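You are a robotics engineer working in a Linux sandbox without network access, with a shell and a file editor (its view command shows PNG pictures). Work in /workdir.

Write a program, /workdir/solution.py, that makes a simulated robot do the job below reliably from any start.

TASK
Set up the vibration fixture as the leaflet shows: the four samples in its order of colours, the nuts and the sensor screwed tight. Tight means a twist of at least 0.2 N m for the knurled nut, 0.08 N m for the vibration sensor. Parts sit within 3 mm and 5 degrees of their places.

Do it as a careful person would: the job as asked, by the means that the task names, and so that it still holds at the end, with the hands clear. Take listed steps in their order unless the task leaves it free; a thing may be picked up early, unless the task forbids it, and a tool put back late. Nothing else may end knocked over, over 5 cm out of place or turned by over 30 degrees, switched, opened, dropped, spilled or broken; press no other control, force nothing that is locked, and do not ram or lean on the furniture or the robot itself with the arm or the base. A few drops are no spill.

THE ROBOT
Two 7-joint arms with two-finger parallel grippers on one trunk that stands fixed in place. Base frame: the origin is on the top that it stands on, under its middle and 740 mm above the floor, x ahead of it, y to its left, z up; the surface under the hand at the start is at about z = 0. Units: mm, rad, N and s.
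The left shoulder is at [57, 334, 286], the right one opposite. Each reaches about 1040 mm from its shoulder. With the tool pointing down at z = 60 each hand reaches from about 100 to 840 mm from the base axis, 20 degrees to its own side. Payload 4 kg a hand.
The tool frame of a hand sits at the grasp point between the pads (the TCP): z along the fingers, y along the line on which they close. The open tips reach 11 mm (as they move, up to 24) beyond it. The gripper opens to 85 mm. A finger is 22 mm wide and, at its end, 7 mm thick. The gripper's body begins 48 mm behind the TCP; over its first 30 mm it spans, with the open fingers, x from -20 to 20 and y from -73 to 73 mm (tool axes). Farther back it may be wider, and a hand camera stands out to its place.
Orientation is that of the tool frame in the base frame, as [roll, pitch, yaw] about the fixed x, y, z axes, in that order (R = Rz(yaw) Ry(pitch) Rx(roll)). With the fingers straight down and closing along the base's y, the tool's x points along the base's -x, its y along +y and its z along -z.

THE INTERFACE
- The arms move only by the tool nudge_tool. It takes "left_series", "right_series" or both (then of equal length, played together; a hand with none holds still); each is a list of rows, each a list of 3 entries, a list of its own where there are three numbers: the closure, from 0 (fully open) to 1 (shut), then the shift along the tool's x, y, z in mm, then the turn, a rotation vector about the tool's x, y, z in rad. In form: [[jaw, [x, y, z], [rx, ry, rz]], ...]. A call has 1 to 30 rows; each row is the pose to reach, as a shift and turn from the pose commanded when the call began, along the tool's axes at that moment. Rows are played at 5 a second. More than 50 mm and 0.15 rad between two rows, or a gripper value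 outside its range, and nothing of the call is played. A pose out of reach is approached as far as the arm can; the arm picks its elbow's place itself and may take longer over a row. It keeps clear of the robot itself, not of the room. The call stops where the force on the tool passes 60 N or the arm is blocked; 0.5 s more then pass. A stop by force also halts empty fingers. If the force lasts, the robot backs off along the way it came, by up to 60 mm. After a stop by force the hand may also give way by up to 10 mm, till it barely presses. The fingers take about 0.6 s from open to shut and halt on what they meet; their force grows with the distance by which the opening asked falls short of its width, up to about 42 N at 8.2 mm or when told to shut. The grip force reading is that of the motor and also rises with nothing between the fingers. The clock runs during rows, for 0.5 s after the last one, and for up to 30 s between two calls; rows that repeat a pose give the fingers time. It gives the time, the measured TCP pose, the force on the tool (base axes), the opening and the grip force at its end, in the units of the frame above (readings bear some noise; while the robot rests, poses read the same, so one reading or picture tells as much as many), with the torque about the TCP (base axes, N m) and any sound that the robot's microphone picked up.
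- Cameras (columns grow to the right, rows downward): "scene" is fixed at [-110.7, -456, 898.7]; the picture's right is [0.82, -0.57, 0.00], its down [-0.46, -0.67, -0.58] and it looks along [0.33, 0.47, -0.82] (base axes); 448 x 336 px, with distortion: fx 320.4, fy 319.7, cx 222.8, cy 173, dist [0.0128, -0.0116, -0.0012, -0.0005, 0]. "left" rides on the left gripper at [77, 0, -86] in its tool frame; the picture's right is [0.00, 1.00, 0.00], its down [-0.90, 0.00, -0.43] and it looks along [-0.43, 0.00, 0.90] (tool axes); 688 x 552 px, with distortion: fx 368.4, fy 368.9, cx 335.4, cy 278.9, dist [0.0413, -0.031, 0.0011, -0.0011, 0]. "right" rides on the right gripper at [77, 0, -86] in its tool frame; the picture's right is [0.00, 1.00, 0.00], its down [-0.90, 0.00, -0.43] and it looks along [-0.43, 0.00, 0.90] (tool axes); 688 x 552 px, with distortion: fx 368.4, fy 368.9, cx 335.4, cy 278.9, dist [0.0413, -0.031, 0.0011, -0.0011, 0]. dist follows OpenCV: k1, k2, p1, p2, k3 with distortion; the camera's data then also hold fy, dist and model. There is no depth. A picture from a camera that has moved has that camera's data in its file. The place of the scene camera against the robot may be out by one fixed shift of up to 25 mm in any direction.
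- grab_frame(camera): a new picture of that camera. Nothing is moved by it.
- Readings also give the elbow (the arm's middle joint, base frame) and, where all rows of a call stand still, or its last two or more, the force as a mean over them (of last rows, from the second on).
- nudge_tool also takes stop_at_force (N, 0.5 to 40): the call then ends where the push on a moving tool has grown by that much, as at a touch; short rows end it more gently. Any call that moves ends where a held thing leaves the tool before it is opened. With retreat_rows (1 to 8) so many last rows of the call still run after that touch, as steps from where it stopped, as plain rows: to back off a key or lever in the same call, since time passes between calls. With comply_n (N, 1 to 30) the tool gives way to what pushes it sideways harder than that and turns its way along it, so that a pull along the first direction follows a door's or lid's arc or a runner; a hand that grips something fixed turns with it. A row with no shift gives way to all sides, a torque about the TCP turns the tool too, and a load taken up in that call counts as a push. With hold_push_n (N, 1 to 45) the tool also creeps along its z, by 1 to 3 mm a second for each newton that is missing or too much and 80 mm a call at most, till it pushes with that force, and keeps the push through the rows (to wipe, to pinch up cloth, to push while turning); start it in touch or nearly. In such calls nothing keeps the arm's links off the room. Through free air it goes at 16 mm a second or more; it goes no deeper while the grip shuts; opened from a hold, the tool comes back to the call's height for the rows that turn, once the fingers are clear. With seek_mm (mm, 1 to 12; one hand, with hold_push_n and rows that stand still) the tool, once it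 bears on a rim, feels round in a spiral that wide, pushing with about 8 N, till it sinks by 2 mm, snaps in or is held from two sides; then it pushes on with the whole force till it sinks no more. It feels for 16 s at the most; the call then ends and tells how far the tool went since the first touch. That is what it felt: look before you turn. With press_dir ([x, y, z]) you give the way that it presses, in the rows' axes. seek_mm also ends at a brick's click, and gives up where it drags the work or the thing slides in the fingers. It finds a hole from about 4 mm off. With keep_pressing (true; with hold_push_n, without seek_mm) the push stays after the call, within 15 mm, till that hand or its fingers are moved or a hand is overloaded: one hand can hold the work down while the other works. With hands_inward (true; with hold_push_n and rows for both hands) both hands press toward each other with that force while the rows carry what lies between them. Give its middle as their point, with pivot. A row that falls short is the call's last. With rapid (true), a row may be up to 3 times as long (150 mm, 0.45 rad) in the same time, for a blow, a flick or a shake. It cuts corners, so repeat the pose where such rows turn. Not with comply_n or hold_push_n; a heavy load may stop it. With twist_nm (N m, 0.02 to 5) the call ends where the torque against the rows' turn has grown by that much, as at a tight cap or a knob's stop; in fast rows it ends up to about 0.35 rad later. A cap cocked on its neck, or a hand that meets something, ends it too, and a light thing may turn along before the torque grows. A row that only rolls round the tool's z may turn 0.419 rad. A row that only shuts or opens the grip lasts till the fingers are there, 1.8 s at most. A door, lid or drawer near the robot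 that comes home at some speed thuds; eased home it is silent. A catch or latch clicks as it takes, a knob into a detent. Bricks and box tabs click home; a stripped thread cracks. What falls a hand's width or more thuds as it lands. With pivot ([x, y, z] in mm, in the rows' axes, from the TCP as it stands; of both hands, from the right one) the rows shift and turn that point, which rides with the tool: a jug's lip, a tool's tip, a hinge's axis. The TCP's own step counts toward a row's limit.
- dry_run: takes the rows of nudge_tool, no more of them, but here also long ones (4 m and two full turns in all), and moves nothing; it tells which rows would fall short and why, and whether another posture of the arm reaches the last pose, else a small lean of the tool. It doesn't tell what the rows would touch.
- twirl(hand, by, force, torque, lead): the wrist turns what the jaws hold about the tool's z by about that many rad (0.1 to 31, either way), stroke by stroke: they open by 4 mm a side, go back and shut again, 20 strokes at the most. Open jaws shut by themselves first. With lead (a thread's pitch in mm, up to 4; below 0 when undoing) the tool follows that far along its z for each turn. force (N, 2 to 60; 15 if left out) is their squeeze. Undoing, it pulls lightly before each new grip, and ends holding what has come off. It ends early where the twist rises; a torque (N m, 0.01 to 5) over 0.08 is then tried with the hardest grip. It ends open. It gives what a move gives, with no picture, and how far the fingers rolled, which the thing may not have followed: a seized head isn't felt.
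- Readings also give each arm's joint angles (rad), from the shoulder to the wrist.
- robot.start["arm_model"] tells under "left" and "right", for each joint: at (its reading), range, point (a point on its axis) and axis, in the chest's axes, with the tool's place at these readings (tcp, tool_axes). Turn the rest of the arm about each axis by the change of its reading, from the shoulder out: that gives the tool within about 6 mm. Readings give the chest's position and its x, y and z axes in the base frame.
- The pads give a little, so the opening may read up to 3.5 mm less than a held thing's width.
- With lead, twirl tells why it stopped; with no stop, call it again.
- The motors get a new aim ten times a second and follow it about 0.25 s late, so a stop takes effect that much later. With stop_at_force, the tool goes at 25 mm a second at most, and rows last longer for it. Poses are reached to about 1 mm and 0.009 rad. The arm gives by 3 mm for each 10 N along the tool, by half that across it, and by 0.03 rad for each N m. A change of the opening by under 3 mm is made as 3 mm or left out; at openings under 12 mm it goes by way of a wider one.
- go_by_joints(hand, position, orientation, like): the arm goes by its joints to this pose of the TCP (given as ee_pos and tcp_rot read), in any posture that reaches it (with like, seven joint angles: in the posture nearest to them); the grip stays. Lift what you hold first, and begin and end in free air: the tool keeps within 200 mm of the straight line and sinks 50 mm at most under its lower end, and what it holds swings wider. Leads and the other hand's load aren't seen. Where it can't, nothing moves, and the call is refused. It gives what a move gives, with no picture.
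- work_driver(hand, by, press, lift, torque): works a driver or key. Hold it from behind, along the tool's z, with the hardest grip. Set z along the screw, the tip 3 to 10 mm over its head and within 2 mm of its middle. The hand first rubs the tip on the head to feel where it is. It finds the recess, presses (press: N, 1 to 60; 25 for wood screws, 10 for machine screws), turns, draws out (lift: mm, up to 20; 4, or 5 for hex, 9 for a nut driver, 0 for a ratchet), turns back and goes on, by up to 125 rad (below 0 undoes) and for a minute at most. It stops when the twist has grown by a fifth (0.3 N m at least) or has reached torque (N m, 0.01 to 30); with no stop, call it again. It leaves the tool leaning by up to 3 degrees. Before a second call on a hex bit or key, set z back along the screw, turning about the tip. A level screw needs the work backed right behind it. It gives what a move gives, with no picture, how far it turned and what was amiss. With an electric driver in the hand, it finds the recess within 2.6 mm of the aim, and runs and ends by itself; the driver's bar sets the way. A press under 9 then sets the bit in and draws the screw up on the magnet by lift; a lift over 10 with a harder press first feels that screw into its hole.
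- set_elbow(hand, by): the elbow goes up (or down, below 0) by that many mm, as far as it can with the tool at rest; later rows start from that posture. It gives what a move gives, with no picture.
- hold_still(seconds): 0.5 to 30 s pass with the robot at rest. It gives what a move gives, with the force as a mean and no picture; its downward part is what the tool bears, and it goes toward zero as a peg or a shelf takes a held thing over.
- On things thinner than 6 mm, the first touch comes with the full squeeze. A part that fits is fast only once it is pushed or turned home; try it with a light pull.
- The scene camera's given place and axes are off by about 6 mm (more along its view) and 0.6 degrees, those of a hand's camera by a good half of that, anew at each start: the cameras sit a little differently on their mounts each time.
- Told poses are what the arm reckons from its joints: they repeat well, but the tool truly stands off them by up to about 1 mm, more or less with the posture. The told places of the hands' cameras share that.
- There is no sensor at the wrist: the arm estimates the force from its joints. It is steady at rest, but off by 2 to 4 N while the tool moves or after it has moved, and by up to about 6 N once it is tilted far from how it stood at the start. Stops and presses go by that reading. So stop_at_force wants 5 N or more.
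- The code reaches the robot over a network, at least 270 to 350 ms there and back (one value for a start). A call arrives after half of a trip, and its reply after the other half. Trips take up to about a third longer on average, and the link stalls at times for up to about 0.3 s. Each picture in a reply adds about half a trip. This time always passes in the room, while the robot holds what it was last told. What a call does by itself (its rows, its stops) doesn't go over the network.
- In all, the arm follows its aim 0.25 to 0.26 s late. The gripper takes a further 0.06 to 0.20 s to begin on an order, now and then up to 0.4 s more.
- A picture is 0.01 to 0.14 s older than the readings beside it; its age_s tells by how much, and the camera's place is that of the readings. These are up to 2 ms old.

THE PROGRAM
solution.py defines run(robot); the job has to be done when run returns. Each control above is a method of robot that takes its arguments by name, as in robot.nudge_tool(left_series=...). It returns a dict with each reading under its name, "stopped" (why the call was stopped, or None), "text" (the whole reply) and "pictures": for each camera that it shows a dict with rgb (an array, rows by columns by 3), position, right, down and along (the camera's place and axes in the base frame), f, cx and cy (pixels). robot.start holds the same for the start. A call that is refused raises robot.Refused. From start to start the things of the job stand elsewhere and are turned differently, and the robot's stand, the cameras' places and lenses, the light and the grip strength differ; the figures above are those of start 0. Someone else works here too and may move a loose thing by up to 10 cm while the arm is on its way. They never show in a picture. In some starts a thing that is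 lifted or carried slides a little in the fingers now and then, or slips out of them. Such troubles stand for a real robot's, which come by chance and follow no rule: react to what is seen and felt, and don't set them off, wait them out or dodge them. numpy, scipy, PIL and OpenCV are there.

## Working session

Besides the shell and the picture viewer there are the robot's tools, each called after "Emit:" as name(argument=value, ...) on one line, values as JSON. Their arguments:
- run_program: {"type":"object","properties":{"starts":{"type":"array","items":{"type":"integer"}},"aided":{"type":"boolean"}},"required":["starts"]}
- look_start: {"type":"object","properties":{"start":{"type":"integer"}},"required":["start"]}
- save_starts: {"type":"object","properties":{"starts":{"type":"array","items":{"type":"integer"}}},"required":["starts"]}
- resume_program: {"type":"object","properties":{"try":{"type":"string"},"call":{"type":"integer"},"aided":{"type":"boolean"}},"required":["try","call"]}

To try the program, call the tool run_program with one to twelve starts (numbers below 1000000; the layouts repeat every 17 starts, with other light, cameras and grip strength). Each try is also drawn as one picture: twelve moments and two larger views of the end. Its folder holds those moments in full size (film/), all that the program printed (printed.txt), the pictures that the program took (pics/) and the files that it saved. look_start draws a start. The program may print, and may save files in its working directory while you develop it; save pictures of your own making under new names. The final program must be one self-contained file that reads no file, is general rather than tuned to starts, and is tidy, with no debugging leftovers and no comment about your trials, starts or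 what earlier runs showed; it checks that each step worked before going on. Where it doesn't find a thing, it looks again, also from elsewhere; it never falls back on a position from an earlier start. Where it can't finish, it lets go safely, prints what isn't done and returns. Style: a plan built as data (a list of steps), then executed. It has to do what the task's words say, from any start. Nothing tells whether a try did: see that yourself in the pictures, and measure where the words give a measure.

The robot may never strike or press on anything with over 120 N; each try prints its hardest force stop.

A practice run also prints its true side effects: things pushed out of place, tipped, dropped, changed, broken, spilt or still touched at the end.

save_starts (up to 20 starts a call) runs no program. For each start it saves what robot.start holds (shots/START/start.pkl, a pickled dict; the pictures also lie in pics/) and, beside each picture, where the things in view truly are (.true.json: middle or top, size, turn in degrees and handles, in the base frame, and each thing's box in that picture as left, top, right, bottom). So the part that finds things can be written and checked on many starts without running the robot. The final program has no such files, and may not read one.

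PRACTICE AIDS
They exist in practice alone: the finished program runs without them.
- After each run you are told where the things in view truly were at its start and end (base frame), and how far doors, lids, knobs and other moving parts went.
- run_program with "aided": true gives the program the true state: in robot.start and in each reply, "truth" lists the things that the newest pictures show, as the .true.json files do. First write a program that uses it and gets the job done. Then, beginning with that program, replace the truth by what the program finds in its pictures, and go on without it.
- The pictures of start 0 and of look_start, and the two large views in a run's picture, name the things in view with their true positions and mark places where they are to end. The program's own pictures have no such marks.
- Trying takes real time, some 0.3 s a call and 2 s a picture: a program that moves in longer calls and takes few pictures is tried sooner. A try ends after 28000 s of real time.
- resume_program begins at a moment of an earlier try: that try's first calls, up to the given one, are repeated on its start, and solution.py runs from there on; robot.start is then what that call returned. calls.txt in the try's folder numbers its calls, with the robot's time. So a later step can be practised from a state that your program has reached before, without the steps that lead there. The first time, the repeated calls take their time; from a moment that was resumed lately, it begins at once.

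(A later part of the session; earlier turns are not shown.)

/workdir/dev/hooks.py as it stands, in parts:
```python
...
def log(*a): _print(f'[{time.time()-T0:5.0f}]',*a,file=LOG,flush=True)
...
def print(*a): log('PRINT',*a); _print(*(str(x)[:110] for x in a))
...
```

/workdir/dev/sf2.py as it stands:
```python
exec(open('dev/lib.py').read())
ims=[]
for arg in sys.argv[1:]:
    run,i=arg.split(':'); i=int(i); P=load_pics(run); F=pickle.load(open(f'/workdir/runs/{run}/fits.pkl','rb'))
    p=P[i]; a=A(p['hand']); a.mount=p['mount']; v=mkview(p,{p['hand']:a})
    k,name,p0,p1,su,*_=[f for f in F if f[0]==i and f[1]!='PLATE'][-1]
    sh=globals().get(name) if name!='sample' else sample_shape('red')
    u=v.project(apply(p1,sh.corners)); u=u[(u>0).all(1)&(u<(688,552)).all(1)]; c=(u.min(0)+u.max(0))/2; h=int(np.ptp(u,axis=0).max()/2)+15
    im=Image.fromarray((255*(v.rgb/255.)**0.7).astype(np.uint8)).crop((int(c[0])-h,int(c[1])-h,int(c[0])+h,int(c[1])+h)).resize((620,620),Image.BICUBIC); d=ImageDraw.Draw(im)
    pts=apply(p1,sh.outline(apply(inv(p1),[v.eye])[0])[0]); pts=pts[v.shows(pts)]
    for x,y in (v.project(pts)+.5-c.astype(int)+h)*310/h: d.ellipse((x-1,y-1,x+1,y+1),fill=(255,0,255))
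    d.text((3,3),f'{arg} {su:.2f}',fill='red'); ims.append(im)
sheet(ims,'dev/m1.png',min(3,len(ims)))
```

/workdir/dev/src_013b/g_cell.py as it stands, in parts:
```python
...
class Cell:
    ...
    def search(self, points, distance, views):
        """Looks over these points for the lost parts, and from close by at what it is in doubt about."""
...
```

```bash
cd /workdir; dmesg 2>/dev/null | grep -i "out of memory" | tail -3 | cut -c1-160; ls runs/014_start4/pics | head -6; grep -h "twirl\|STEP 1[2-9]\|PRINT\|END" runs/014_start9/log.txt | sed -e "s/{'hand.*lead': //" -e 's/q \[.*\] fing/fing/' -e 's/stopped: the twist at the wrist rose to the torque asked for/TORQUE/'| cut -c1-210 | head -70
```

```text
000_left.json
000_left.png
000_right.json
000_right.png
000_scene.json
000_scene.png
[ 2147] === STEP 12 nut call 604
[ 2175] 613 twirl  1.25} t=1442 [331.8 147.1  89.5] F [ 0.2  0.6 -1.2] M [-0.03 -0.17  0.02] w 38.1 fingers rolled: 3.002 strokes: 2
[ 2207] 619 twirl  1.25} t=1465 [330.9 145.8  89.4] F [ 0.9 -1.4  0.2] M [0.1  0.04 0.07] w 38.4 fingers rolled: 3.002 strokes: 2
[ 2237] 625 twirl  1.25} t=1488 [332.3 146.   89. ] F [ 2.  -0.6 -0.5] M [-0.14  0.08  0.06] w 39.3 fingers rolled: 0.297 strokes: 2 TORQUE
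[ 2263] 630 twirl  1.25} t=1506 [332.1 146.   89.1] F [ 0.8 -1.2 -1.2] M [-0.05 -0.1  -0.13] w 39.3 fingers rolled: 0.297 strokes: 2 TORQUE
[ 2288] 634 twirl  1.25} t=1523 [331.7 146.1  88.8] F [ 0.3 -0.1 -1.5] M [-0.02 -0.08  0.07] w 39.3 fingers rolled: 0.297 strokes: 2 TORQUE
[ 2315] 640 twirl  1.25} t=1543 [332.3 146.   89.3] F [ 2.4 -1.6 -0.7] M [0.1  0.19 0.06] w 39.3 fingers rolled: 0.297 strokes: 2 TORQUE
[ 2341] 645 twirl  1.25} t=1561 [332.  146.3  89.6] F [ 0.8 -0.9 -0.8] M [0.15 0.01 0.1 ] w 39.3 fingers rolled: 0.297 strokes: 2 TORQUE
[ 2367] 650 twirl  1.25} t=1579 [333.1 145.9  88.8] F [ 1.  -0.4  0.1] M [-0.06 -0.02 -0.01] w 39.3 fingers rolled: 0.297 strokes: 2 TORQUE
[ 2396] 656 twirl  1.25} t=1600 [333.1 146.1  89.2] F [ 0.4  0.1 -1.3] M [ 0.08 -0.03 -0.11] w 39.3 fingers rolled: 0.297 strokes: 2 TORQUE
[ 2423] 661 twirl  1.25} t=1618 [332.5 146.2  89.6] F [2.2 1.6 0. ] M [-0.4   0.09 -0.1 ] w 39.3 fingers rolled: 0.297 strokes: 2 TORQUE
[ 2423] PRINT Mishap: the nut does not come tight on its seat
[ 2457] 675 twirl  1.25} t=1650 [332.6 146.   88.8] F [0.7 1.3 0.2] M [-0.15  0.11 -0.12] w 39.3 fingers rolled: 0.349 strokes: 2 TORQUE
[ 2483] 680 twirl  1.25} t=1668 [332.1 146.1  89. ] F [1.6 0.2 0.7] M [-0.07  0.18 -0.12] w 39.3 fingers rolled: 0.297 strokes: 2 TORQUE
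[ 2508] 684 twirl  1.25} t=1686 [331.  146.4  89. ] F [2.3 0.8 0. ] M [-0.09  0.24  0.07] w 39.3 fingers rolled: 0.297 strokes: 2 TORQUE
[ 2536] 689 twirl  1.25} t=1704 [332.3 146.1  89.5] F [ 0.7  0.1 -0.9] M [-0.13  0.02  0.05] w 39.3 fingers rolled: 0.297 strokes: 2 TORQUE
[ 2562] 694 twirl  1.25} t=1721 [332.2 146.1  88.9] F [2.  1.4 1.7] M [-0.28  0.13 -0.08] w 39.3 fingers rolled: 3.002 strokes: 2
[ 2591] 700 twirl  1.25} t=1742 [331.8 146.5  88.7] F [ 1.4 -1.4 -0.2] M [0.03 0.12 0.09] w 39.3 fingers rolled: 3.002 strokes: 2
[ 2620] 705 twirl  1.25} t=1764 [332.6 146.   88.7] F [ 2.2 -0.2 -1.8] M [-0.16  0.19 -0.03] w 38.4 fingers rolled: 0.367 strokes: 2 TORQUE
[ 2645] 710 twirl  1.25} t=1782 [331.9 146.1  89. ] F [ 1.8 -0.2 -0.7] M [-0.11  0.16  0.04] w 38.4 fingers rolled: 0.367 strokes: 2 TORQUE
[ 2671] 715 twirl  1.25} t=1801 [333.4 145.9  89.3] F [ 0.4 -0.2 -0.6] M [-0.02 -0.02  0.06] w 38.4 fingers rolled: 0.384 strokes: 2 TORQUE
[ 2697] 720 twirl  1.25} t=1819 [333.2 145.7  88.7] F [ 2.  -0.3 -0.9] M [-0.12  0.1   0.03] w 38.4 fingers rolled: 0.367 strokes: 2 TORQUE
[ 2697] PRINT Mishap: the nut does not come tight on its seat
[ 2735] 734 twirl  1.25} t=1852 [331.9 146.1  88.3] F [ 1.1 -0.9 -0.6] M [0.03 0.17 0.03] w 38.4 fingers rolled: 0.384 strokes: 2 TORQUE
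[ 2761] 739 twirl  1.25} t=1871 [332.2 146.1  89.4] F [ 2.5  1.3 -1. ] M [-0.34  0.23 -0.02] w 38.4 fingers rolled: 0.367 strokes: 2 TORQUE
[ 2792] 744 twirl  1.25} t=1892 [332.4 145.9  88.3] F [ 0.7  0.1 -0.3] M [-0.09 -0.11  0.06] w 38.4 fingers rolled: 0.855 strokes: 2 TORQUE
[ 2820] 750 twirl  1.25} t=1913 [331.6 146.3  89.2] F [ 2.3  1.9 -1. ] M [-0.34  0.18 -0.09] w 38.4 fingers rolled: 0.384 strokes: 2 TORQUE
[ 2852] 755 twirl  1.25} t=1934 [331.9 146.3  88.6] F [1.9 0.2 0.5] M [-0.26  0.24  0.06] w 38.4 fingers rolled: 0.855 strokes: 2 TORQUE
[ 2879] 761 twirl  1.25} t=1952 [332.8 147.4  89. ] F [ 2.6 -0.1 -2.3] M [-0.04  0.29 -0.05] w 38.4 fingers rolled: 3.002 strokes: 2
[ 2907] 766 twirl  1.25} t=1972 [332.8 147.2  88.7] F [ 2.3  0.4 -0.5] M [-0.12  0.2   0.01] w 38.4 fingers rolled: 3.002 strokes: 2
[ 2939] 771 twirl  1.25} t=1994 [332.3 146.   88.5] F [ 1.7 -0.6 -1. ] M [0.03 0.21 0.  ] w 38.4 fingers rolled: 0.384 strokes: 2 TORQUE
[ 2983] 776 twirl  1.25} t=2019 [332.1 146.8  88.5] F [ 1.3  1.5 -1.4] M [-0.48  0.13  0.  ] w 38.4 fingers rolled: 3.002 strokes: 3
[ 3010] 781 twirl  1.25} t=2039 [332.  146.1  88.7] F [ 1.6 -1.5 -0.3] M [0.15 0.2  0.06] w 38.4 fingers rolled: 0.0 strokes: 2 TORQUE
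[ 3010] PRINT Mishap: the nut does not come tight on its seat
[ 3046] 794 twirl  1.25} t=2072 [332. 146.  89.] F [ 1.1  0.5 -1.2] M [-0.12  0.17  0.03] w 39.3 fingers rolled: 0.017 strokes: 2 TORQUE
[ 3054] === STEP 13 nut call 801
[ 3093] 810 twirl  1.25} t=2107 [332.5 -46.   89.2] F [0.4 0.5 0.2] M [-0.2   0.01  0.  ] w 38.8 fingers rolled: 3.002 strokes: 2
[ 3119] 815 twirl  1.25} t=2128 [332.9 -46.1  89. ] F [1.2 0.1 0.9] M [-0.15  0.05 -0.02] w 38.4 fingers rolled: 0.175 strokes: 2 TORQUE
[ 3127] === STEP 14 nut call 822
[ 3165] 832 twirl  1.25} t=2169 [268.1 145.6  89.2] F [ 1.7  0.5 -1.7] M [-0.12  0.2   0.04] w 38.4 fingers rolled: 2.007 strokes: 3 TORQUE
[ 3198] 838 twirl  1.25} t=2191 [268.5 146.1  89.4] F [1.1 1.5 0.7] M [-0.27 -0.1   0.02] w 38.4 fingers rolled: 0.628 strokes: 2 TORQUE
[ 3223] 842 twirl  1.25} t=2207 [268.  146.3  89.8] F [ 0.7  0.4 -0.5] M [-0.16  0.22 -0.02] w 38.4 fingers rolled: 0.017 strokes: 2 TORQUE
[ 3231] === STEP 15 nut call 849
[ 3276] 858 twirl  1.25} t=2240 [267.9 -45.4  89.8] F [ 1.1  0.2 -1.8] M [0.04 0.16 0.03] w 38.4 fingers rolled: 3.002 strokes: 2
[ 3312] 864 twirl  1.25} t=2263 [267.2 -45.6  89.7] F [ 0.3  1.1 -1.2] M [-0.16  0.03  0.06] w 39.3 fingers rolled: 0.297 strokes: 2 TORQUE
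[ 3341] 869 twirl  1.25} t=2282 [268.  -46.   89.4] F [ 0.9 -0.4 -0.9] M [-0.03  0.19  0.06] w 38.4 fingers rolled: 0.367 strokes: 2 TORQUE
[ 3371] 874 twirl  1.25} t=2300 [268.9 -46.   89.2] F [-0.1  0.2  1.1] M [-0.07  0.   -0.01] w 38.4 fingers rolled: 0.367 strokes: 2 TORQUE
[ 3402] 878 twirl  1.25} t=2318 [268.7 -46.   89.2] F [0.6 0.6 0. ] M [-0.26 -0.06  0.07] w 39.3 fingers rolled: 0.367 strokes: 2 TORQUE
[ 3461] 883 twirl  1.25} t=2348 [268.1 -45.6  88.2] F [1.3 0.5 1.1] M [-0.31  0.21 -0.08] w 38.4 fingers rolled: 1.518 strokes: 4 TORQUE
[ 3495] 889 twirl  1.25} t=2371 [268.6 -45.8  89.2] F [0.9 0.5 0.5] M [-0.06  0.05  0.05] w 39.3 fingers rolled: 0.262 strokes: 2 TORQUE
[ 3531] 894 twirl  1.25} t=2391 [268.  -45.7  89.4] F [ 1.9  1.4 -0.2] M [-0.22  0.24 -0.12] w 38.4 fingers rolled: 0.977 strokes: 2 TORQUE
[ 3561] 899 twirl  1.25} t=2410 [268.1 -45.9  89.3] F [-0.1  0.1  0.4] M [-0.13  0.1  -0.08] w 39.3 fingers rolled: 0.367 strokes: 2 TORQUE
[ 3591] 903 twirl  1.25} t=2427 [268.2 -45.9  89.2] F [ 1.3  2.  -0.8] M [-0.29  0.15 -0.02] w 39.3 fingers rolled: 0.367 strokes: 2 TORQUE
[ 3591] PRINT Mishap: the nut does not come tight on its seat
[ 3633] 917 twirl  1.25} t=2461 [268.6 -46.   88.5] F [1.  1.5 0.2] M [-0.32 -0.01  0.05] w 39.3 fingers rolled: 0.367 strokes: 2 TORQUE
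[ 3664] 922 twirl  1.25} t=2477 [269.  -45.7  88.7] F [ 0.3 -0.7 -0.5] M [-0.03  0.1   0.04] w 38.4 fingers rolled: 3.002 strokes: 2
[ 3699] 927 twirl  1.25} t=2499 [269.1 -46.1  89.1] F [ 1.1 -0.9 -1.8] M [ 0.02  0.11 -0.05] w 39.3 fingers rolled: 0.297 strokes: 2 TORQUE
[ 3733] 932 twirl  1.25} t=2517 [268.4 -46.1  88.8] F [1.2 0.3 1. ] M [-0.09  0.    0.07] w 39.3 fingers rolled: 0.297 strokes: 2 TORQUE
[ 3761] 937 twirl  1.25} t=2534 [268.1 -46.   88.4] F [ 1.4 -0.6 -0.3] M [-0.07  0.15 -0.09] w 38.4 fingers rolled: 3.002 strokes: 2
[ 3792] 943 twirl  1.25} t=2556 [268.  -46.   89.6] F [ 0.6 -0.1  0. ] M [-0.07  0.04  0.02] w 39.3 fingers rolled: 0.297 strokes: 2 TORQUE
[ 3819] 948 twirl  1.25} t=2573 [268.7 -46.   88.8] F [ 1.  -0.1 -0.4] M [0.1  0.17 0.08] w 39.3 fingers rolled: 0.192 strokes: 2 TORQUE
[ 3828] === STEP 16 block call 956
[ 3874] === STEP 17 sensor call 985
[ 4070] === STEP 18 sensor call 1088
[ 4088] 1097 twirl  0.8} t=2916 [213.7  95.3  72.5] F [ 0.7  0.2 -0.7] M [-0.11 -0.01 -0.05] w 26.0 fingers rolled: 3.002 strokes: 2
[ 4109] 1103 twirl  0.8} t=2944 [213.7  95.8  71.9] F [ 0.1  0.6 -0.3] M [-0.27  0.01  0.07] w 26.0 fingers rolled: 2.653 strokes: 3 TORQUE
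[ 4123] 1108 twirl  0.8} t=2963 [214.4  95.3  72.1] F [ 1.9 -1.4 -0.3] M [ 0.13  0.34 -0.05] w 26.4 fingers rolled: 0.052 strokes: 2 TORQUE
[ 4130] === STEP 19 tag call 1115
[ 4209] PRINT Mishap: the tag does not go home
[ 4213] PRINT Mishap: there is no place to put the tag down
```

```bash
cd /workdir; cat > dev/t.py <<'E'
import pickle,sys,re,numpy as np
for run,tags in (('014_start9',('12 ','13 ','14 ','15 ','18 ')),('014_start4',('12 ','13 ','14 ','15 ','18 ','19 ')),('014_start6',('12 ','13 ','14 ','15 ','18 '))):
    P=pickle.load(open(f'runs/{run}/pics.pkl','rb'))
    tw={int(m[1]):m[2]+('T' if 'torque asked' in l else '') for l in open(f'runs/{run}/log.txt') if (m:=re.search(r'\] (\d+) twirl.*rolled: ([\d.]+)',l))}
    last=None; prev=0
    for p in P:
        if not p['tag'].startswith(tags): continue
        pos=np.array(p['reading'][p['hand']+'_ee_pos'])
        T=[t for t in p['truth'] if t['name'] in('knurled nut','vibration sensor') and np.linalg.norm(np.array(t['centre'][:2])-pos[:2])<10]
        if not T: continue
        t=T[0]; key=tuple(np.round(np.array(t['centre'][:2])/5))
        if key!=last: print(); print(run,p['tag'],t['centre'],end=': ')
        last=key
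        s=[v for c,v in tw.items() if prev<c<p['call']]; prev=p['call']
        print(f"[{s[-1]}]" if s else '',t['yaw'],end=' ')
print(); print(t)
E
python3 dev/t.py
```

```text
014_start9 12 nut [332.0, 146.0, 70.0]:  -35.0  -35.0 [3.002] 153.0 [3.002] 68.0 [0.297T] 68.0 [0.297T] 67.0 [0.297T] 67.0 [0.297T] 66.0 [0.297T] 66.0 [0.297T] 66.0 [0.297T] 66.0 [0.297T] 65.0  65.0 [0.349T] 65.0 [0.297T] 65.0 [0.297T] 65.0 [0.297T] 64.0 [3.002] 63.0 [3.002] 63.0 [0.367T] 62.0 [0.367T] 62.0 [0.384T] 62.0 [0.367T] 62.0  62.0 [0.384T] 61.0 [0.367T] 61.0 [0.855T] 61.0 [0.384T] 60.0 [0.855T] 60.0 [3.002] 59.0 [3.002] 59.0 [0.384T] 58.0 [3.002] 57.0 [0.0T] 57.0  57.0 [0.017T] 57.0  57.0 
014_start9 13 nut [332.0, -46.0, 69.0]:  162.0  162.0 [3.002] 60.0 [0.175T] 59.0  59.0 
014_start9 14 nut [268.0, 146.0, 69.0]:  -8.0  -8.0 [2.007T] -148.0 [0.628T] -153.0 [0.017T] -154.0  -154.0 
014_start9 15 nut [268.0, -46.0, 69.0]:  180.0  180.0 [3.002] 9.0 [0.297T] 7.0 [0.367T] 7.0 [0.367T] 7.0 [0.367T] 7.0 [1.518T] 7.0 [0.262T] 7.0 [0.977T] 7.0 [0.367T] 7.0 [0.367T] 7.0  7.0 [0.367T] 7.0 [3.002] 7.0 [0.297T] 7.0 [0.297T] 7.0 [3.002] 7.0 [0.297T] 7.0 [0.192T] 7.0  7.0 
014_start9 18 sensor [214.0, 95.0, 55.0]:  6.0  6.0 [3.002] -163.0 [2.653T] 60.0 [0.052T] 62.0  62.0 
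014_start4 12 nut [332.0, 146.0, 69.0]:  124.0  124.0 [3.002] -47.0 [3.002] -127.0 [0.297T] -128.0 [0.297T] -130.0 [0.297T] -131.0 [0.384T] -132.0 [0.367T] -134.0 [3.002] -138.0 [0.035T] -138.0  -138.0 
014_start4 13 nut [332.0, -46.0, 70.0]:  164.0  164.0 [3.002] -4.0 [3.002] -116.0 [3.002] -118.0 [3.002] -120.0 [0.506T] -120.0 [3.002] -120.0 [0.035T] -120.0  -120.0 
014_start4 14 nut [268.0, 146.0, 69.0]:  112.0  112.0 [3.002] -61.0 [3.002] -163.0 [3.002] -168.0 [0.017T] -169.0  -169.0 
014_start4 15 nut [268.0, -46.0, 70.0]:  8.0  8.0 [3.002] -162.0 [3.002] 73.0 [3.002] 73.0 [0.192T] 73.0  73.0 
014_start4 18 sensor [215.0, 95.0, 56.0]:  -46.0  -46.0 [3.002] 142.0 [3.002] -30.0 [2.391T] -180.0 [0.035T] 180.0  180.0 
014_start4 19 tag [332.0, 146.0, 69.0]:  -138.0  -138.0 [0.384T] -138.0 [3.002] -138.0 [0.384T] -138.0 [3.002] -138.0 [3.002] -138.0 [3.002] -138.0 [3.002] -138.0 [3.002] -138.0 [3.002] -138.0 [3.002] -138.0  -138.0 [0.297T] -138.0 [3.002] -138.0 [3.002] -138.0 [0.297T] -138.0 [0.297T] -138.0 [0.297T] -138.0 [3.002] -138.0 [3.002] -138.0 [0.297T] -138.0 [3.002] -138.0  -138.0 [0.035T] -138.0  -138.0 
014_start4 19 tag [332.0, -46.0, 69.0]:  -120.0  -120.0 [0.035T] -120.0  -120.0 
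014_start4 19 tag [268.0, 146.0, 69.0]:  -169.0  -169.0 [0.035T] -169.0  -169.0 
014_start4 19 tag [268.0, -46.0, 69.0]:  73.0  73.0 [3.002] 73.0 [3.002] 73.0 [3.002] 73.0 [0.192T] 73.0  73.0 
014_start4 19 tag [214.0, 95.0, 55.0]:  180.0  180.0 [0.035T] 180.0  180.0 
014_start6 12 nut [409.0, 151.0, 69.0]:  -33.0  -33.0 [2.304] 131.0 [0.035T] 123.0  123.0 
014_start6 13 nut [273.0, 16.0, 69.0]:  -80.0  -80.0 [3.002] 108.0 [0.559T] 85.0 [0.192T] 85.0  85.0 
014_start6 14 nut [363.0, 197.0, 69.0]:  -19.0  -19.0 [3.002] 169.0 [0.646T] 125.0 [0.035T] 121.0  121.0 
014_start6 15 nut [228.0, 61.0, 70.0]:  -20.0  -20.0 [3.002] 168.0 [3.002] 83.0 [0.035T] 83.0  83.0 
014_start6 18 sensor [290.0, 199.0, 56.0]:  48.0  48.0 [3.002] -124.0 [3.002] 64.0 [0.838T] 15.0 [0.035T] 16.0  16.0 
{'name': 'vibration sensor', 'centre': [289.0, 199.0, 55.0], 'size': [19.0, 22.0, 33.0], 'yaw': 16.0, 'tilt': 0, 'foot_top_z': [38.0, 71.0]}
```

```bash
cd /workdir; for r in 6 9; do awk '/=== STEP 19/,/PRINT/' runs/014_start$r/log.txt | cut -c1-190 | sed 's/stopped in row.*/STOP/' | head -52; done
```

```text
[ 2857] === STEP 19 tag call 890
[ 2857]   move cost 2.0 stop False 0s
[ 2857] > take left tag [ 124. -223.   30.] grip 0
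[ 2861] 892 nudge r22  t=2163 [ 517.6 -364.8  411.4] F [-0.3  0.7  2.8] M [-0.14  0.14  0.  ] w 85.2 q [-0.26, 0.374, -0.302, 1.079, 0.106, 1.7, 2.056] 
[ 2863] 893 nudge r11  t=2168 [ 291.6 -719.6  410.5] F [ 0. -1.  2.] M [0.04 0.01 0.14] w 85.2 q [-0.974, 0.339, 0.105, 1.114, -0.038, 1.689, 2.213] 
[ 2867] 895 nudge l22  t=2174 [289.3 -12.1 409. ] F [-0.3 -1.9  2.1] M [ 0.33 -0.14  0.03] w 85.2 q [0.592, 0.293, -0.347, 1.225, -0.105, 1.682, 1.447] 
[ 2869] 896 nudge l13  t=2177 [ 136.3 -214.6  120.1] F [-0.5 -2.1  0.7] M [ 0.34 -0.11  0.19] w 85.2 q [1.044, 0.764, -0.428, 1.466, 0.052, 0.899, 1.288] 
[ 2871] 897 PIC 191 left
[ 2871]     fit TAG_IN_HOLDER [-0.22  1.18  0.  ] [ 0.    0.   -1.05] 0.90
[ 2871]     sure tag 0.93 moved 1.2
[ 2871]     fit TAG_IN_HOLDER [ 0.51 -0.27  0.  ] [ 0.    0.   -1.05] 0.90
[ 2871]     sure tag 0.93 moved 1.2
[ 2872] 898 nudge l2  t=2180 [ 136.3 -214.6  121.1] F [-0.8 -1.8  0.7] M [ 0.3  -0.13  0.2 ] w 18.0 q  
[ 2874] 899 nudge l14 {'stop_at_force': 10.0} t=2184 [ 127.4 -218.9   58.4] F [-0.8 -1.   3.9] M [ 0.21 -0.26  0.16] w 18.0 q [1.077, 0.862, -0.407, 1.504, 0.091, 0.764, 1.281] 
[ 2875] 900 PIC 192 left
[ 2875]     fit TAG_IN_HOLDER [ 0.02 -0.43  0.02] [ 0.    0.   -0.07] 0.81
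[ 2877] 901 nudge l2  t=2186 [ 127.5 -219.1   58.9] F [-0.7 -1.1  4. ] M [ 0.22 -0.25  0.16] w 2.8 q  
[ 2880] 902 nudge l6  t=2188 [ 137.6 -213.4  122.9] F [-0.2 -0.9  2.8] M [ 0.19 -0.09  0.09] w 2.8 q  
[ 2881] 903 PIC 193 left
[ 2881]     fit TAG [-0.49  0.    0.  ] [-0.06 -0.6   0.13] 0.68
[ 2881]     fit TAG [-0.08  0.02  1.31] [-0.05  0.04  0.1 ] 1.00
[ 2881]   HOLD [1.07 0.   0.14] [ 0.09 -0.6  -0.12] true-est lot tag [-0.65 -0.39  0.38] tilt 0
[ 2889] 905 nudge l22  t=2195 [339.1  32.5 149. ] F [ 0.7 -1.6  2.1] M [0.28 0.   0.07] w 2.8 q [1.075, 0.452, 0.291, 1.852, -0.073, 0.887, -0.227] 
[ 2893] 906 nudge l15  t=2199 [211.9 131.3 103.6] F [-1.  -0.6  3.8] M [ 0.04 -0.1  -0.01] w 2.8 q [1.756, 0.367, 0.693, 2.384, 0.033, 0.543, -1.906] 
[ 2893] > line_up 
[ 2894] 907 PIC 194 left
[ 2894]     fit TAG [-1.57  0.09  0.  ] [-0.02 -0.3   0.02] 0.63
[ 2894]     fit TAG [-0.03  0.08  2.96] [-0.02  0.29  0.02] 1.00
[ 2894]     fit TAG [-0.07  0.08  1.39] [ 0.01 -2.25 -0.  ] 0.70
[ 2894]     fit TAG [-0.24  0.09 -3.07] [ 0.05  0.43 -0.1 ] 0.73
[ 2894]     fit TAG [-0.07  0.12  1.16] [-0.02 -1.23  0.01] 0.78
[ 2894]     fit TAG [-0.06  0.08  0.95] [ 0.05 -3.47 -0.12] 0.66
[ 2894]     fit TAG [-0.2   0.07 -3.25] [ 0.1  -1.06 -0.12] 0.78
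[ 2894]     fit TAG [-0.02  0.05  1.52] [ 0.03  0.43 -0.03] 0.72
[ 2894]   HOLD [2.59 0.09 0.54] [ 0.12 -0.9  -0.13] true-est lot tag [-2.58 -0.2   0.12] tilt 1
[ 2894]     fit PLATE [0.13 0.44 0.13] [-0.01 -0.01  0.08] 0.99
[ 2896] 908 nudge l2  t=2202 [213.2 129.1  87.9] F [-0.3 -1.7  1.1] M [ 0.23 -0.02  0.11] w 2.8 q  
[ 2897] 909 PIC 195 left
[ 2897]     fit TAG [-1.22 -0.22  0.  ] [-0.15  0.19  0.17] 0.66
[ 2897]     fit TAG [-0.06 -0.16  1.22] [-0.08 -0.62  0.11] 0.53
[ 2897]   HOLD [ 3.77 -0.12  0.86] [ 0.31 -0.7  -0.25] true-est lot tag [-3.65  1.07 -0.21] tilt 1
[ 2897]     fit PLATE [-0.17  0.6  -0.07] [-0.02 -0.01  0.05] 1.00
[ 2899] 910 nudge l1  t=2204 [212.2 128.4  88.1] F [-0.1  0.2  2.7] M [-0.06  0.02  0.04] w 2.8 q  
[ 2900] 911 PIC 196 left
[ 2900]     fit TAG [-0.72 -0.02  0.  ] [-0.13  0.39  0.09] 0.66
[ 2900]     fit TAG [-0.01  0.02  1.39] [-0.1  -0.4   0.03] 0.54
[ 2900]   HOLD [ 4.47 -0.14  1.05] [ 0.46 -0.32 -0.31] true-est lot tag [-3.82  0.53 -0.66] tilt 1
[ 2900]     fit PLATE [-0.15  0.6   0.01] [0.01 0.02 0.08] 1.00
[ 2902] 912 nudge l1  t=2206 [212.2 128.8  88.4] F [-0.2  1.   3.9] M [-0.16 -0.01 -0.04] w 2.8 q  
[ 2904] 913 nudge l7 {'stop_at_force': 7.0} t=2208 [212.5 127.8  84.7] F [-1.9 -0.7  2.2] M [ 0.1  -0.29 -0.08] w 2.8 q [1.71, 0.429, 0.644, 2.398, -0.012, 0.466, -1.871]  STOP
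[ 2905] 914 nudge l2 {'stop_at_force': 15} t=2209 [211.1 128.   93.1] F [-0.6 -0.9  1.6] M [ 0.23 -0.11  0.02] w 2.8 q  
[ 2905] > line_up 
[ 4130] === STEP 19 tag call 1115
[ 4130]   move cost 0.3 stop False 0s
[ 4130] > take right tag [ 400. -341.   30.] grip 1
[ 4132] 1117 nudge r15  t=2978 [ 400.7 -340.8  121.9] F [ 0.   1.4 -2.5] M [-0.29 -0.15  0.  ] w 85.2 q [0.061, 0.356, 0.122, 2.128, -0.068, 0.658, 1.705] 
[ 4133] 1118 PIC 237 right
[ 4134]     fit TAG_IN_HOLDER [-0.01  1.15  0.  ] [ 0.    0.   -0.12] 0.87
[ 4134]     sure tag 0.91 moved 1.1
[ 4134]     fit TAG_IN_HOLDER [-0.82 -0.36  0.  ] [ 0.    0.   -0.11] 0.87
[ 4134]     sure tag 0.91 moved 1.2
[ 4135] 1119 nudge r2  t=2981 [ 400.9 -340.7  122.6] F [ 1.4  0.4 -2.6] M [-0.15  0.06  0.02] w 17.7 q  
[ 4137] 1120 nudge r14 {'stop_at_force': 10.0} t=2985 [ 398.5 -341.4   56.6] F [ 0.6 -1.  -0.7] M [0.09 0.01 0.03] w 17.7 q [0.03, 0.517, 0.084, 2.196, -0.093, 0.436, 1.721] 
[ 4138] 1121 PIC 238 right
[ 4138]     fit TAG_IN_HOLDER [-0.16 -2.16 -0.06] [ 0.    0.   -0.04] 0.87
[ 4139] 1122 nudge r2  t=2987 [ 398.5 -341.3   57. ] F [ 0.5 -1.  -0.7] M [0.09 0.03 0.04] w 2.7 q  
[ 4141] 1123 nudge r6  t=2990 [ 398.7 -341.5  122.9] F [1.  0.7 0.6] M [-0.27  0.04 -0.1 ] w 2.7 q  
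[ 4142] 1124 PIC 239 right
[ 4142]     fit TAG [-1.41  0.34 -0.  ] [ 0.03  0.58 -0.07] 1.00
[ 4143]     fit TAG [-0.09  0.34 -2.84] [ 0.    1.25 -0.11] 1.00
[ 4143]     fit TAG [-0.22  0.01  0.  ] [0.03 0.21 0.  ] 1.00
[ 4143]   HOLD [-2.03  0.35  2.68] [-0.03  1.46  0.1 ] true-est lot tag [ 0.51 -0.38 -3.2 ] tilt 0
[ 4148] 1126 nudge r18  t=2996 [209.3   1.7 104.8] F [ 1.4 -1.5 -0.3] M [0.08 0.12 0.09] w 2.7 q [1.089, 0.45, -0.08, 2.047, 0.065, 0.67, 0.368] 
[ 4148] > line_up 
[ 4149] 1127 PIC 240 right
[ 4149]     fit TAG [-0.02  0.07  0.01] [ 0.04 -0.05 -0.05] 1.00
[ 4149]     fit TAG [-0.05  0.06  0.44] [ 0.04 -0.34 -0.05] 1.00
[ 4149]   HOLD [-2.01  0.41  2.67] [-0.07  1.41  0.15] true-est lot tag [ 1.05 -0.4  -3.11] tilt 1
[ 4149]     fit PLATE [0.16 0.13 0.2 ] [-0.02 -0.01  0.  ] 0.99
[ 4151] 1128 nudge r3  t=2998 [210.1   2.8  87.5] F [ 0.3 -0.1  0. ] M [-0.14 -0.03  0.14] w 2.7 q  
[ 4152] 1129 PIC 241 right
[ 4152]     fit TAG [-0.05 -0.05  0.01] [-0.01  0.01  0.06] 1.00
[ 4152]     fit TAG [-0.05 -0.05  0.3 ] [-0.01 -0.16  0.06] 1.00
[ 4152]   HOLD [-1.96  0.36  2.66] [-0.06  1.42  0.09] true-est lot tag [ 0.42 -0.2  -3.12] tilt 2
[ 4152]     fit PLATE [0.14 0.13 0.28] [ 0.01  0.02 -0.02] 0.91
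[ 4154] 1130 nudge r1  t=3000 [209.7   3.5  88.5] F [ 0.4 -0.7 -0.5] M [-0.03  0.03  0.09] w 2.7 q  
[ 4156] 1131 nudge r7 {'stop_at_force': 7.0} t=3002 [210.4   2.7  80.8] F [ 0.5  0.7 -0.6] M [-0.33  0.11  0.19] w 2.7 q [1.091, 0.504, -0.077, 2.065, 0.075, 0.597, 0.36]  STOP
[ 4158] 1132 nudge r3 {'stop_at_force': 15} t=3004 [209.8   4.1  93.2] F [-0.6  0.8 -1.4] M [-0.15 -0.02  0.02] w 2.7 q  
[ 4158] > line_up 
[ 4159] 1133 PIC 242 right
[ 4159]     fit TAG [0.   0.01 0.01] [ 0.01 -0.03  0.  ] 1.00
[ 4159]     fit TAG [-0.05  0.01  0.42] [ 0.01 -0.25  0.01] 1.00
[ 4159]   HOLD [-1.96  0.37  2.66] [-0.08  1.39  0.09] true-est lot tag [ 0.59 -0.08 -3.31] tilt 1
[ 4159]     fit PLATE [0.33 0.31 0.33] [ 0.02  0.02 -0.06] 0.93
[ 4161] 1134 nudge r1  t=3006 [210.4   3.6  87.9] F [ 0.5  0.  -1.1] M [-0.07  0.07  0.04] w 2.7 q  
[ 4162] 1135 PIC 243 right
[ 4162]     fit TAG [-0.02 -0.01  0.01] [-0.01  0.04  0.05] 1.00
[ 4162]     fit TAG [-0.05 -0.01  0.35] [-0.01 -0.15  0.05] 1.00
[ 4162]   HOLD [-1.94  0.36  2.65] [-0.07  1.42  0.04] true-est lot tag [ 0.9  -0.51 -3.18] tilt 1
[ 4162]     fit PLATE [0.2  0.01 0.11] [-0.02  0.02  0.01] 1.00
[ 4164] 1136 nudge r1  t=3008 [210.2   3.1  88.2] F [-0.2  0.6 -0.6] M [-0.17  0.    0.06] w 2.7 q  
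[ 4166] 1137 nudge r7 {'stop_at_force': 7.0} t=3010 [209.9   2.6  80.4] F [ 0.9 -0.1  0. ] M [0.   0.06 0.07] w 2.7 q [1.1, 0.506, -0.073, 2.066, 0.084, 0.597, 0.344]  STOP
[ 4167] 1138 nudge r3 {'stop_at_force': 15} t=3011 [210.1   3.3  93. ] F [-0.6 -1.7 -1.6] M [ 0.03 -0.14  0.14] w 2.7 q  
[ 4167] > line_up 
```

```bash
cd /workdir; python3 dev/sf2.py 014_start9:237 014_start9:238 014_start9:239 014_start6:191 014_start6:192 014_start6:194;  python3 - <<'E'
import pickle
P=pickle.load(open('/workdir/runs/014_start9/pics.pkl','rb'))
for i in (237,239,240): print([t for t in P[i]['truth'] if 'tag' in t['name']])
E
```

```text
[{'name': 'lot tag', 'centre': [398.0, -342.0, 31.0], 'size': [50.0, 3.0, 45.0], 'yaw': -89.0, 'tilt': 0, 'foot_top_z': [8.0, 53.0]}, {'name': 'tag holder', 'centre': [398.0, -342.0, 12.0], 'size': [68.0, 36.0, 23.0], 'yaw': -89.0, 'tilt': 0, 'foot_top_z': [0.0, 23.0]}]
[{'name': 'lot tag', 'centre': [399.0, -342.0, 96.0], 'size': [50.0, 3.0, 45.0], 'yaw': -89.0, 'tilt': 0, 'foot_top_z': [74.0, 119.0]}, {'name': 'tag holder', 'centre': [398.0, -342.0, 12.0], 'size': [68.0, 36.0, 23.0], 'yaw': -89.0, 'tilt': 0, 'foot_top_z': [0.0, 23.0]}]
[{'name': 'lot tag', 'centre': [209.0, 1.0, 79.0], 'size': [50.0, 3.0, 45.0], 'yaw': -89.0, 'tilt': 1, 'foot_top_z': [56.0, 102.0]}]
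```

View /workdir/dev/m1.png

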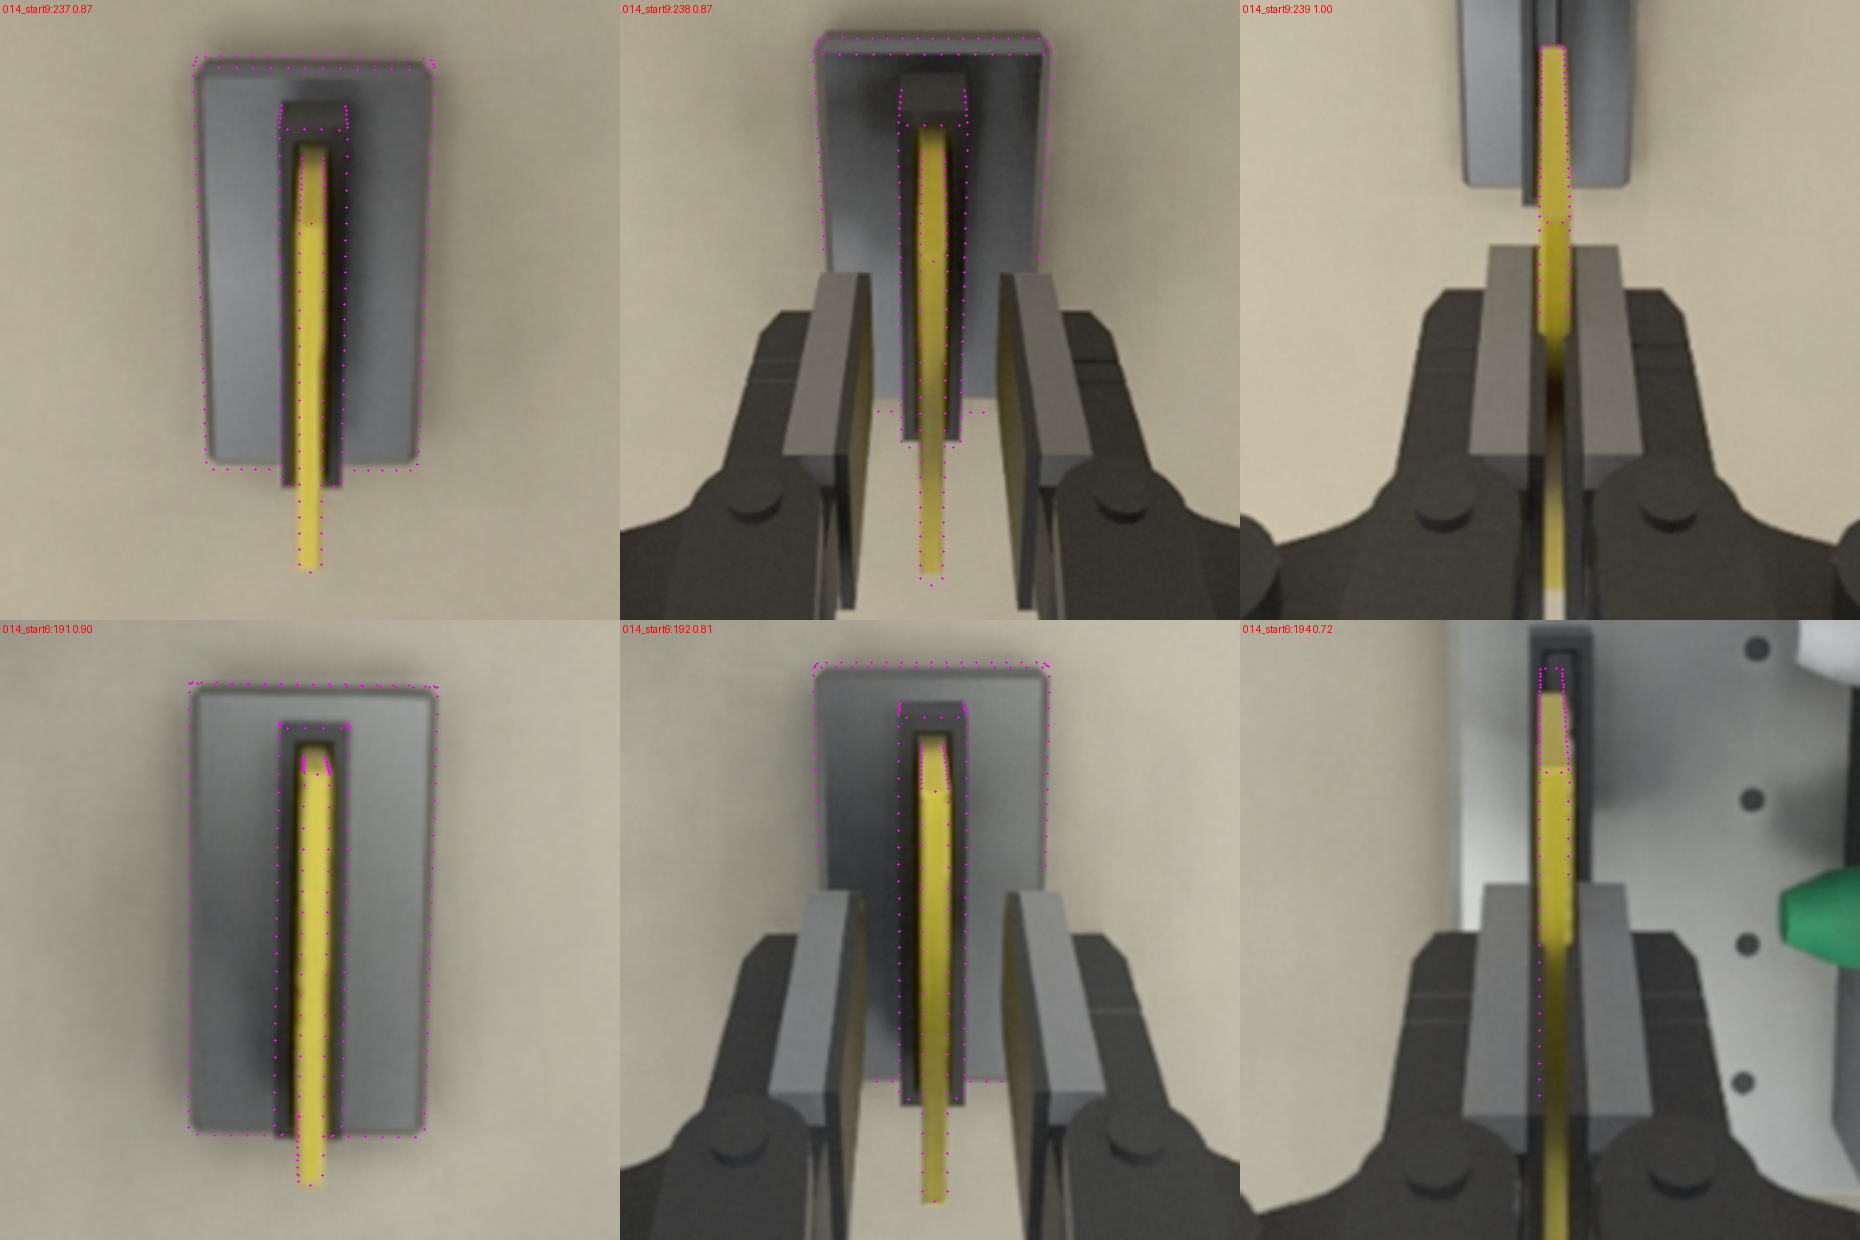

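```bash
cd /workdir; awk '/=== STEP 19/,/=== END/' runs/014_start4/log.txt | cut -c1-170 | sed 's/stopped in row.*/STOP/;s/ q .*//' | grep -v "nudge\|PIC\|set_e" | head -50; grep -B12 "PRINT Mishap: the \(bar\|sensor\|saddle\) was not" runs/014_start4/log.txt runs/014_start6/log.txt -h | cut -c1-170 | sed 's/stopped in row.*/STOP/;s/ q .*STOP/ STOP/;s/ q \[.*//'
```

```text
[ 3212] === STEP 19 tag call 970
[ 3212]   move cost 1.0 stop False 0s
[ 3212] > take left tag [ 369. -283.   30.] grip 0
[ 3217]     fit TAG_IN_HOLDER [1.49 0.65 0.  ] [ 0.    0.   -0.26] 0.90
[ 3217]     sure tag 0.93 moved 1.6
[ 3217]     fit TAG_IN_HOLDER [ 0.03 -0.06  0.  ] [ 0.    0.   -0.26] 0.90
[ 3217]     sure tag 0.93 moved 1.6
[ 3221]     fit TAG_IN_HOLDER [ 0.54 -0.1  -0.06] [ 0.    0.   -0.06] 0.88
[ 3225] < TROUBLE take the left arm STOP
[ 3225] PRINT Mishap: the left arm STOP
[ 3225] > recover 
[ 3233]   SEARCH [('tag', None)]
[ 3333]   SEARCH [('tag', None)]
[ 3458] 1117 dry right hand would fall short: row 25, 26 (row 25: joint 6 at its end (1 is at the shoulder); short by
[ 3459] 1118 dry right hand would fall short: row 25, 26 (row 25: joint 4, 6 at its end (1 is at the shoulder); short
[ 3467]   SEARCH [('tag', None)]
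[ 3467] PRINT Mishap: no tag is to be found
[ 3467] > recover 
[ 3497] > AFRESH left [-0.92  0.33  0.19  1.12 -0.06  1.69  2.23]
[ 3502] 1141 go_by  {'hand': 'left', 'position': [470.0, 230.0, 430.0]} t=2779 [469.9 229.4 430.1] F [-1.7  1.7 -0.2] M [-0.42 -0.1  -0.14] w 85.2
[ 3502] < afresh [ 0.22  0.27 -0.03  1.15  0.01  1.73  1.2 ]
[ 3562]   SEARCH [('tag', None)]
[ 3685]   SEARCH [('tag', [364.0, -280.0, 30.0])]
[ 3685]   move cost 0.5 stop False 7s
[ 3685] > take left tag [ 364. -280.   30.] grip 1
[ 3687] 1244 dry left hand would fall short: row 24 (row 24: joint 4 at its end (1 is at the shoulder); short by 9.0 
[ 3688] 1245 dry left hand would fall short: row 24 (row 24: joint 4 at its end (1 is at the shoulder); short by 7.0 
[ 3688] 1246 dry left hand would fall short: row 24 (row 24: joint 4 at its end (1 is at the shoulder); short by 8.0 
[ 3689] 1247 dry left hand would fall short: row 24 (row 24: joint 4 at its end (1 is at the shoulder); short by 6.0 
[ 3696]     fit TAG [-2.45 -3.    0.  ] [0.   0.   2.98] 0.87
[ 3696]     sure tag 0.88 moved 3.9
[ 3696]     fit TAG [0.13 0.17 0.  ] [0.   0.   2.99] 0.86
[ 3696]     sure tag 0.87 moved 3.9
[ 3701]     fit TAG [ 0.61 -0.17  0.02] [0.   0.   0.01] 0.83
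[ 3707]     fit TAG [ 1.03 -0.21  0.01] [ 0.18  0.64 -0.1 ] 1.00
[ 3707]     fit TAG [ 0.01 -0.21  2.43] [ 0.19  0.19 -0.09] 0.98
[ 3707]   HOLD [-0.64 -0.21  0.42] [-0.18  0.64  0.1 ] true-est lot tag [-1.36  0.21 -0.14] tilt 0
[ 3713] > line_up 
[ 3714]     fit TAG [0.13 0.02 0.  ] [ 0.07  0.08 -0.18] 0.96
[ 3714]     fit TAG [-0.    0.02  0.34] [ 0.07  0.02 -0.18] 0.98
[ 3714]   HOLD [-0.77 -0.19  0.42] [-0.25  0.73  0.28] true-est lot tag [-0.69  1.21  0.11] tilt 0
[ 3714]     fit PLATE [ 0.89 -1.44 -0.43] [ 0.02  0.03 -0.76] 0.69
[ 3718]     fit TAG [-0.11 -0.11  0.01] [ 0.01  0.07 -0.02] 0.98
[ 3718]     fit TAG [-0.06 -0.12  0.22] [ 0.01 -0.12 -0.02] 0.98
[ 3718]   HOLD [-0.66 -0.31  0.41] [-0.26  0.8   0.31] true-est lot tag [-1.36  0.65  0.39] tilt 0
[ 3718]     fit PLATE [ 1.12 -1.49 -0.45] [ 0.01 -0.   -0.79] 0.70
[ 3725] > leave 
[ 3730] > confirm 
[ 3730]     fit PLATE [ 0.62 -1.33 -0.63] [ 0.22  0.08 -0.83] 0.88
[ 3730]     fit TAG [-0.47 -0.25  0.01] [ 0.09  0.11 -0.48] 1.00
[ 1335] 265 set_e  {'hand': 'left', 'by': 38.3860935715893} t=613 [233.6 462.2  89.5] F [-0.6  0.9 -0.6] M [-0.24  0.27 -0.06] w 84.7
[ 1336] 266 PIC 67 left
[ 1336]     fit BAR [3.49 0.84 0.  ] [ 0.   0.  -0.6] 1.00
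[ 1336]     sure bar 0.95 moved 3.6
[ 1336]     fit BAR [ 2.14 -0.9   0.  ] [ 0.    0.   -0.05] 1.00
[ 1336]     sure bar 0.95 moved 3.6
[ 1338] 267 nudge l2  t=616 [233.6 462.2  89.4] F [-0.6  0.9 -0.6] M [-0.25  0.26 -0.07] w 37.2 q  
[ 1340] 268 nudge l15 {'stop_at_force': 10.0} t=620 [214.5 477.1  29.7] F [0.  3.1 5.1] M [-0.44  0.17 -0.04] w 37.2
[ 1341] 269 PIC 68 left
[ 1342]     fit BAR [-0.93 -0.95  0.  ] [ 0.    0.   -0.24] 0.01
[ 1343] 270 nudge l2  t=622 [214.5 477.1  29.7] F [-0.1  3.1  5. ] M [-0.43  0.16 -0.04] w 37.2 q  
[ 1343] < TROUBLE take the bar was not between the fingers as it should be
[ 1343] PRINT Mishap: the bar was not between the fingers as it should be
--
[ 2910] 819 nudge l5  t=2021 [322.3 -89.6  92.8] F [-1.4  1.8  0.2] M [-0.35 -0.04 -0.18] w 85.2 q  
[ 2911] 820 PIC 179 left
[ 2912]     fit SENSOR [ 0.63 -0.87  0.  ] [ 0.   -0.    0.47] 0.91
[ 2912]     sure sensor 0.94 moved 1.1
[ 2912]     fit SENSOR [1.23 0.16 0.  ] [ 0.  -0.   0.5] 0.91
[ 2912]     sure sensor 0.94 moved 1.1
[ 2913] 821 nudge l2  t=2024 [322.8 -89.5  93.2] F [-1.6  1.7  0.7] M [-0.39 -0.05 -0.16] w 32.9 q  
[ 2916] 822 nudge l14 {'stop_at_force': 10.0} t=2028 [323.5 -89.3  41.4] F [-1.7  2.3  1.4] M [-0.23  0.07 -0.12] w 32.9
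[ 2917] 823 PIC 180 left
[ 2917]     fit SENSOR [-1.41 -3.29  0.05] [0.   0.   0.04] 0.20
[ 2918] 824 nudge l2  t=2030 [323.5 -89.6  41.4] F [-1.4  1.9  1.6] M [-0.23  0.08 -0.13] w 32.9 q  
[ 2918] < TROUBLE take the sensor was not between the fingers as it should be
[ 2918] PRINT Mishap: the sensor was not between the fingers as it should be
--
[ 2936] 832 nudge l9  t=2049 [ 317.9 -107.2   93.5] F [-1.1  1.9  0.9] M [-0.47 -0.09 -0.28] w 85.2
[ 2937] 833 PIC 182 left
[ 2937]     fit SENSOR [ 0.83 -0.2   0.  ] [-0.   0.  -0.8] 0.86
[ 2937]     sure sensor 0.85 moved 0.8
[ 2937]     fit SENSOR [-0.23  0.34  0.  ] [-0.   -0.   -0.79] 0.86
[ 2937]     sure sensor 0.85 moved 0.9
[ 2939] 834 nudge l2  t=2052 [ 317.7 -107.3   93.2] F [-1.4  1.9  1. ] M [-0.41 -0.12 -0.29] w 33.1 q  
[ 2942] 835 nudge l15 {'stop_at_force': 10.0} t=2056 [321.6 -94.5  37.3] F [0.1 3.  2.1] M [-0.42  0.1  -0.03] w 33.1
[ 2943] 836 PIC 183 left
[ 2943]     fit SENSOR [ 0.08  0.58 -0.09] [-0.    0.   -0.09] 0.86
[ 2944] 837 nudge l2  t=2058 [321.5 -94.7  37.3] F [0.  2.9 1.6] M [-0.42  0.11 -0.03] w 33.1 q  
[ 2944] < TROUBLE take the sensor was not between the fingers as it should be
[ 2944] PRINT Mishap: the sensor was not between the fingers as it should be
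--
[ 2961] 845 nudge l22  t=2078 [322.3 -89.4  92.3] F [-1.5  0.9  1.3] M [-0.08  0.11 -0.09] w 85.2
[ 2962] 846 PIC 185 left
[ 2962]     fit SENSOR [ 0.55 -1.29  0.  ] [-0.    0.    0.37] 0.84
[ 2962]     sure sensor 0.83 moved 1.4
[ 2962]     fit SENSOR [0.03 0.2  0.  ] [-0.    0.    0.38] 0.85
[ 2962]     sure sensor 0.83 moved 1.4
[ 2964] 847 nudge l2  t=2081 [322.4 -89.5  92.7] F [-1.4  0.9  1.3] M [-0.08  0.14 -0.09] w 32.4 q  
[ 2966] 848 nudge l14 {'stop_at_force': 10.0} t=2085 [323.5 -88.5  41.3] F [-1.5  2.1  2.4] M [-0.13  0.07 -0.14] w 32.9
[ 2967] 849 PIC 186 left
[ 2967]     fit SENSOR [ 0.26 -0.   -0.06] [ 0.   -0.   -0.31] 0.69
[ 2968] 850 nudge l2  t=2087 [323.9 -88.8  41.4] F [-0.9  1.7  1.3] M [-0.2   0.08 -0.12] w 32.9 q  
[ 2968] < TROUBLE take the sensor was not between the fingers as it should be
[ 2968] PRINT Mishap: the sensor was not between the fingers as it should be
--
[ 1130] 133 nudge l15  t=416 [654.7 297.1  91.8] F [-0.2 -0.1  1.6] M [0.09 0.02 0.03] w 85.2
[ 1131] 134 PIC 29 left
[ 1131]     fit SADDLE [-0.42 -0.2   0.  ] [ 0.    0.   -0.03] 0.97
[ 1131]     sure saddle 0.91 moved 0.5
[ 1131]     fit SADDLE [0.42 0.2  0.  ] [0.   0.   0.52] 0.97
[ 1131]     sure saddle 0.92 moved 0.5
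[ 1132] 135 nudge l2  t=419 [654.6 297.1  91.8] F [-0.1  0.   1.5] M [0.08 0.02 0.03] w 36.4 q  
[ 1135] 136 nudge l14 {'stop_at_force': 10.0} t=423 [665.4 292.2  43.5] F [-0.2  0.1  2. ] M [-0.05  0.02 -0.05] w 36.8
[ 1137] 137 PIC 30 left
[ 1137]     fit SADDLE [-2.35 -3.78  0.01] [ 0.    0.   -0.31] 0.06
[ 1139] 138 nudge l2  t=425 [665.6 293.1  43.7] F [-1.9  0.3  1.4] M [ 0.01 -0.28 -0.02] w 36.4 q  
[ 1139] < TROUBLE take the saddle was not between the fingers as it should be
[ 1139] PRINT Mishap: the saddle was not between the fingers as it should be
```

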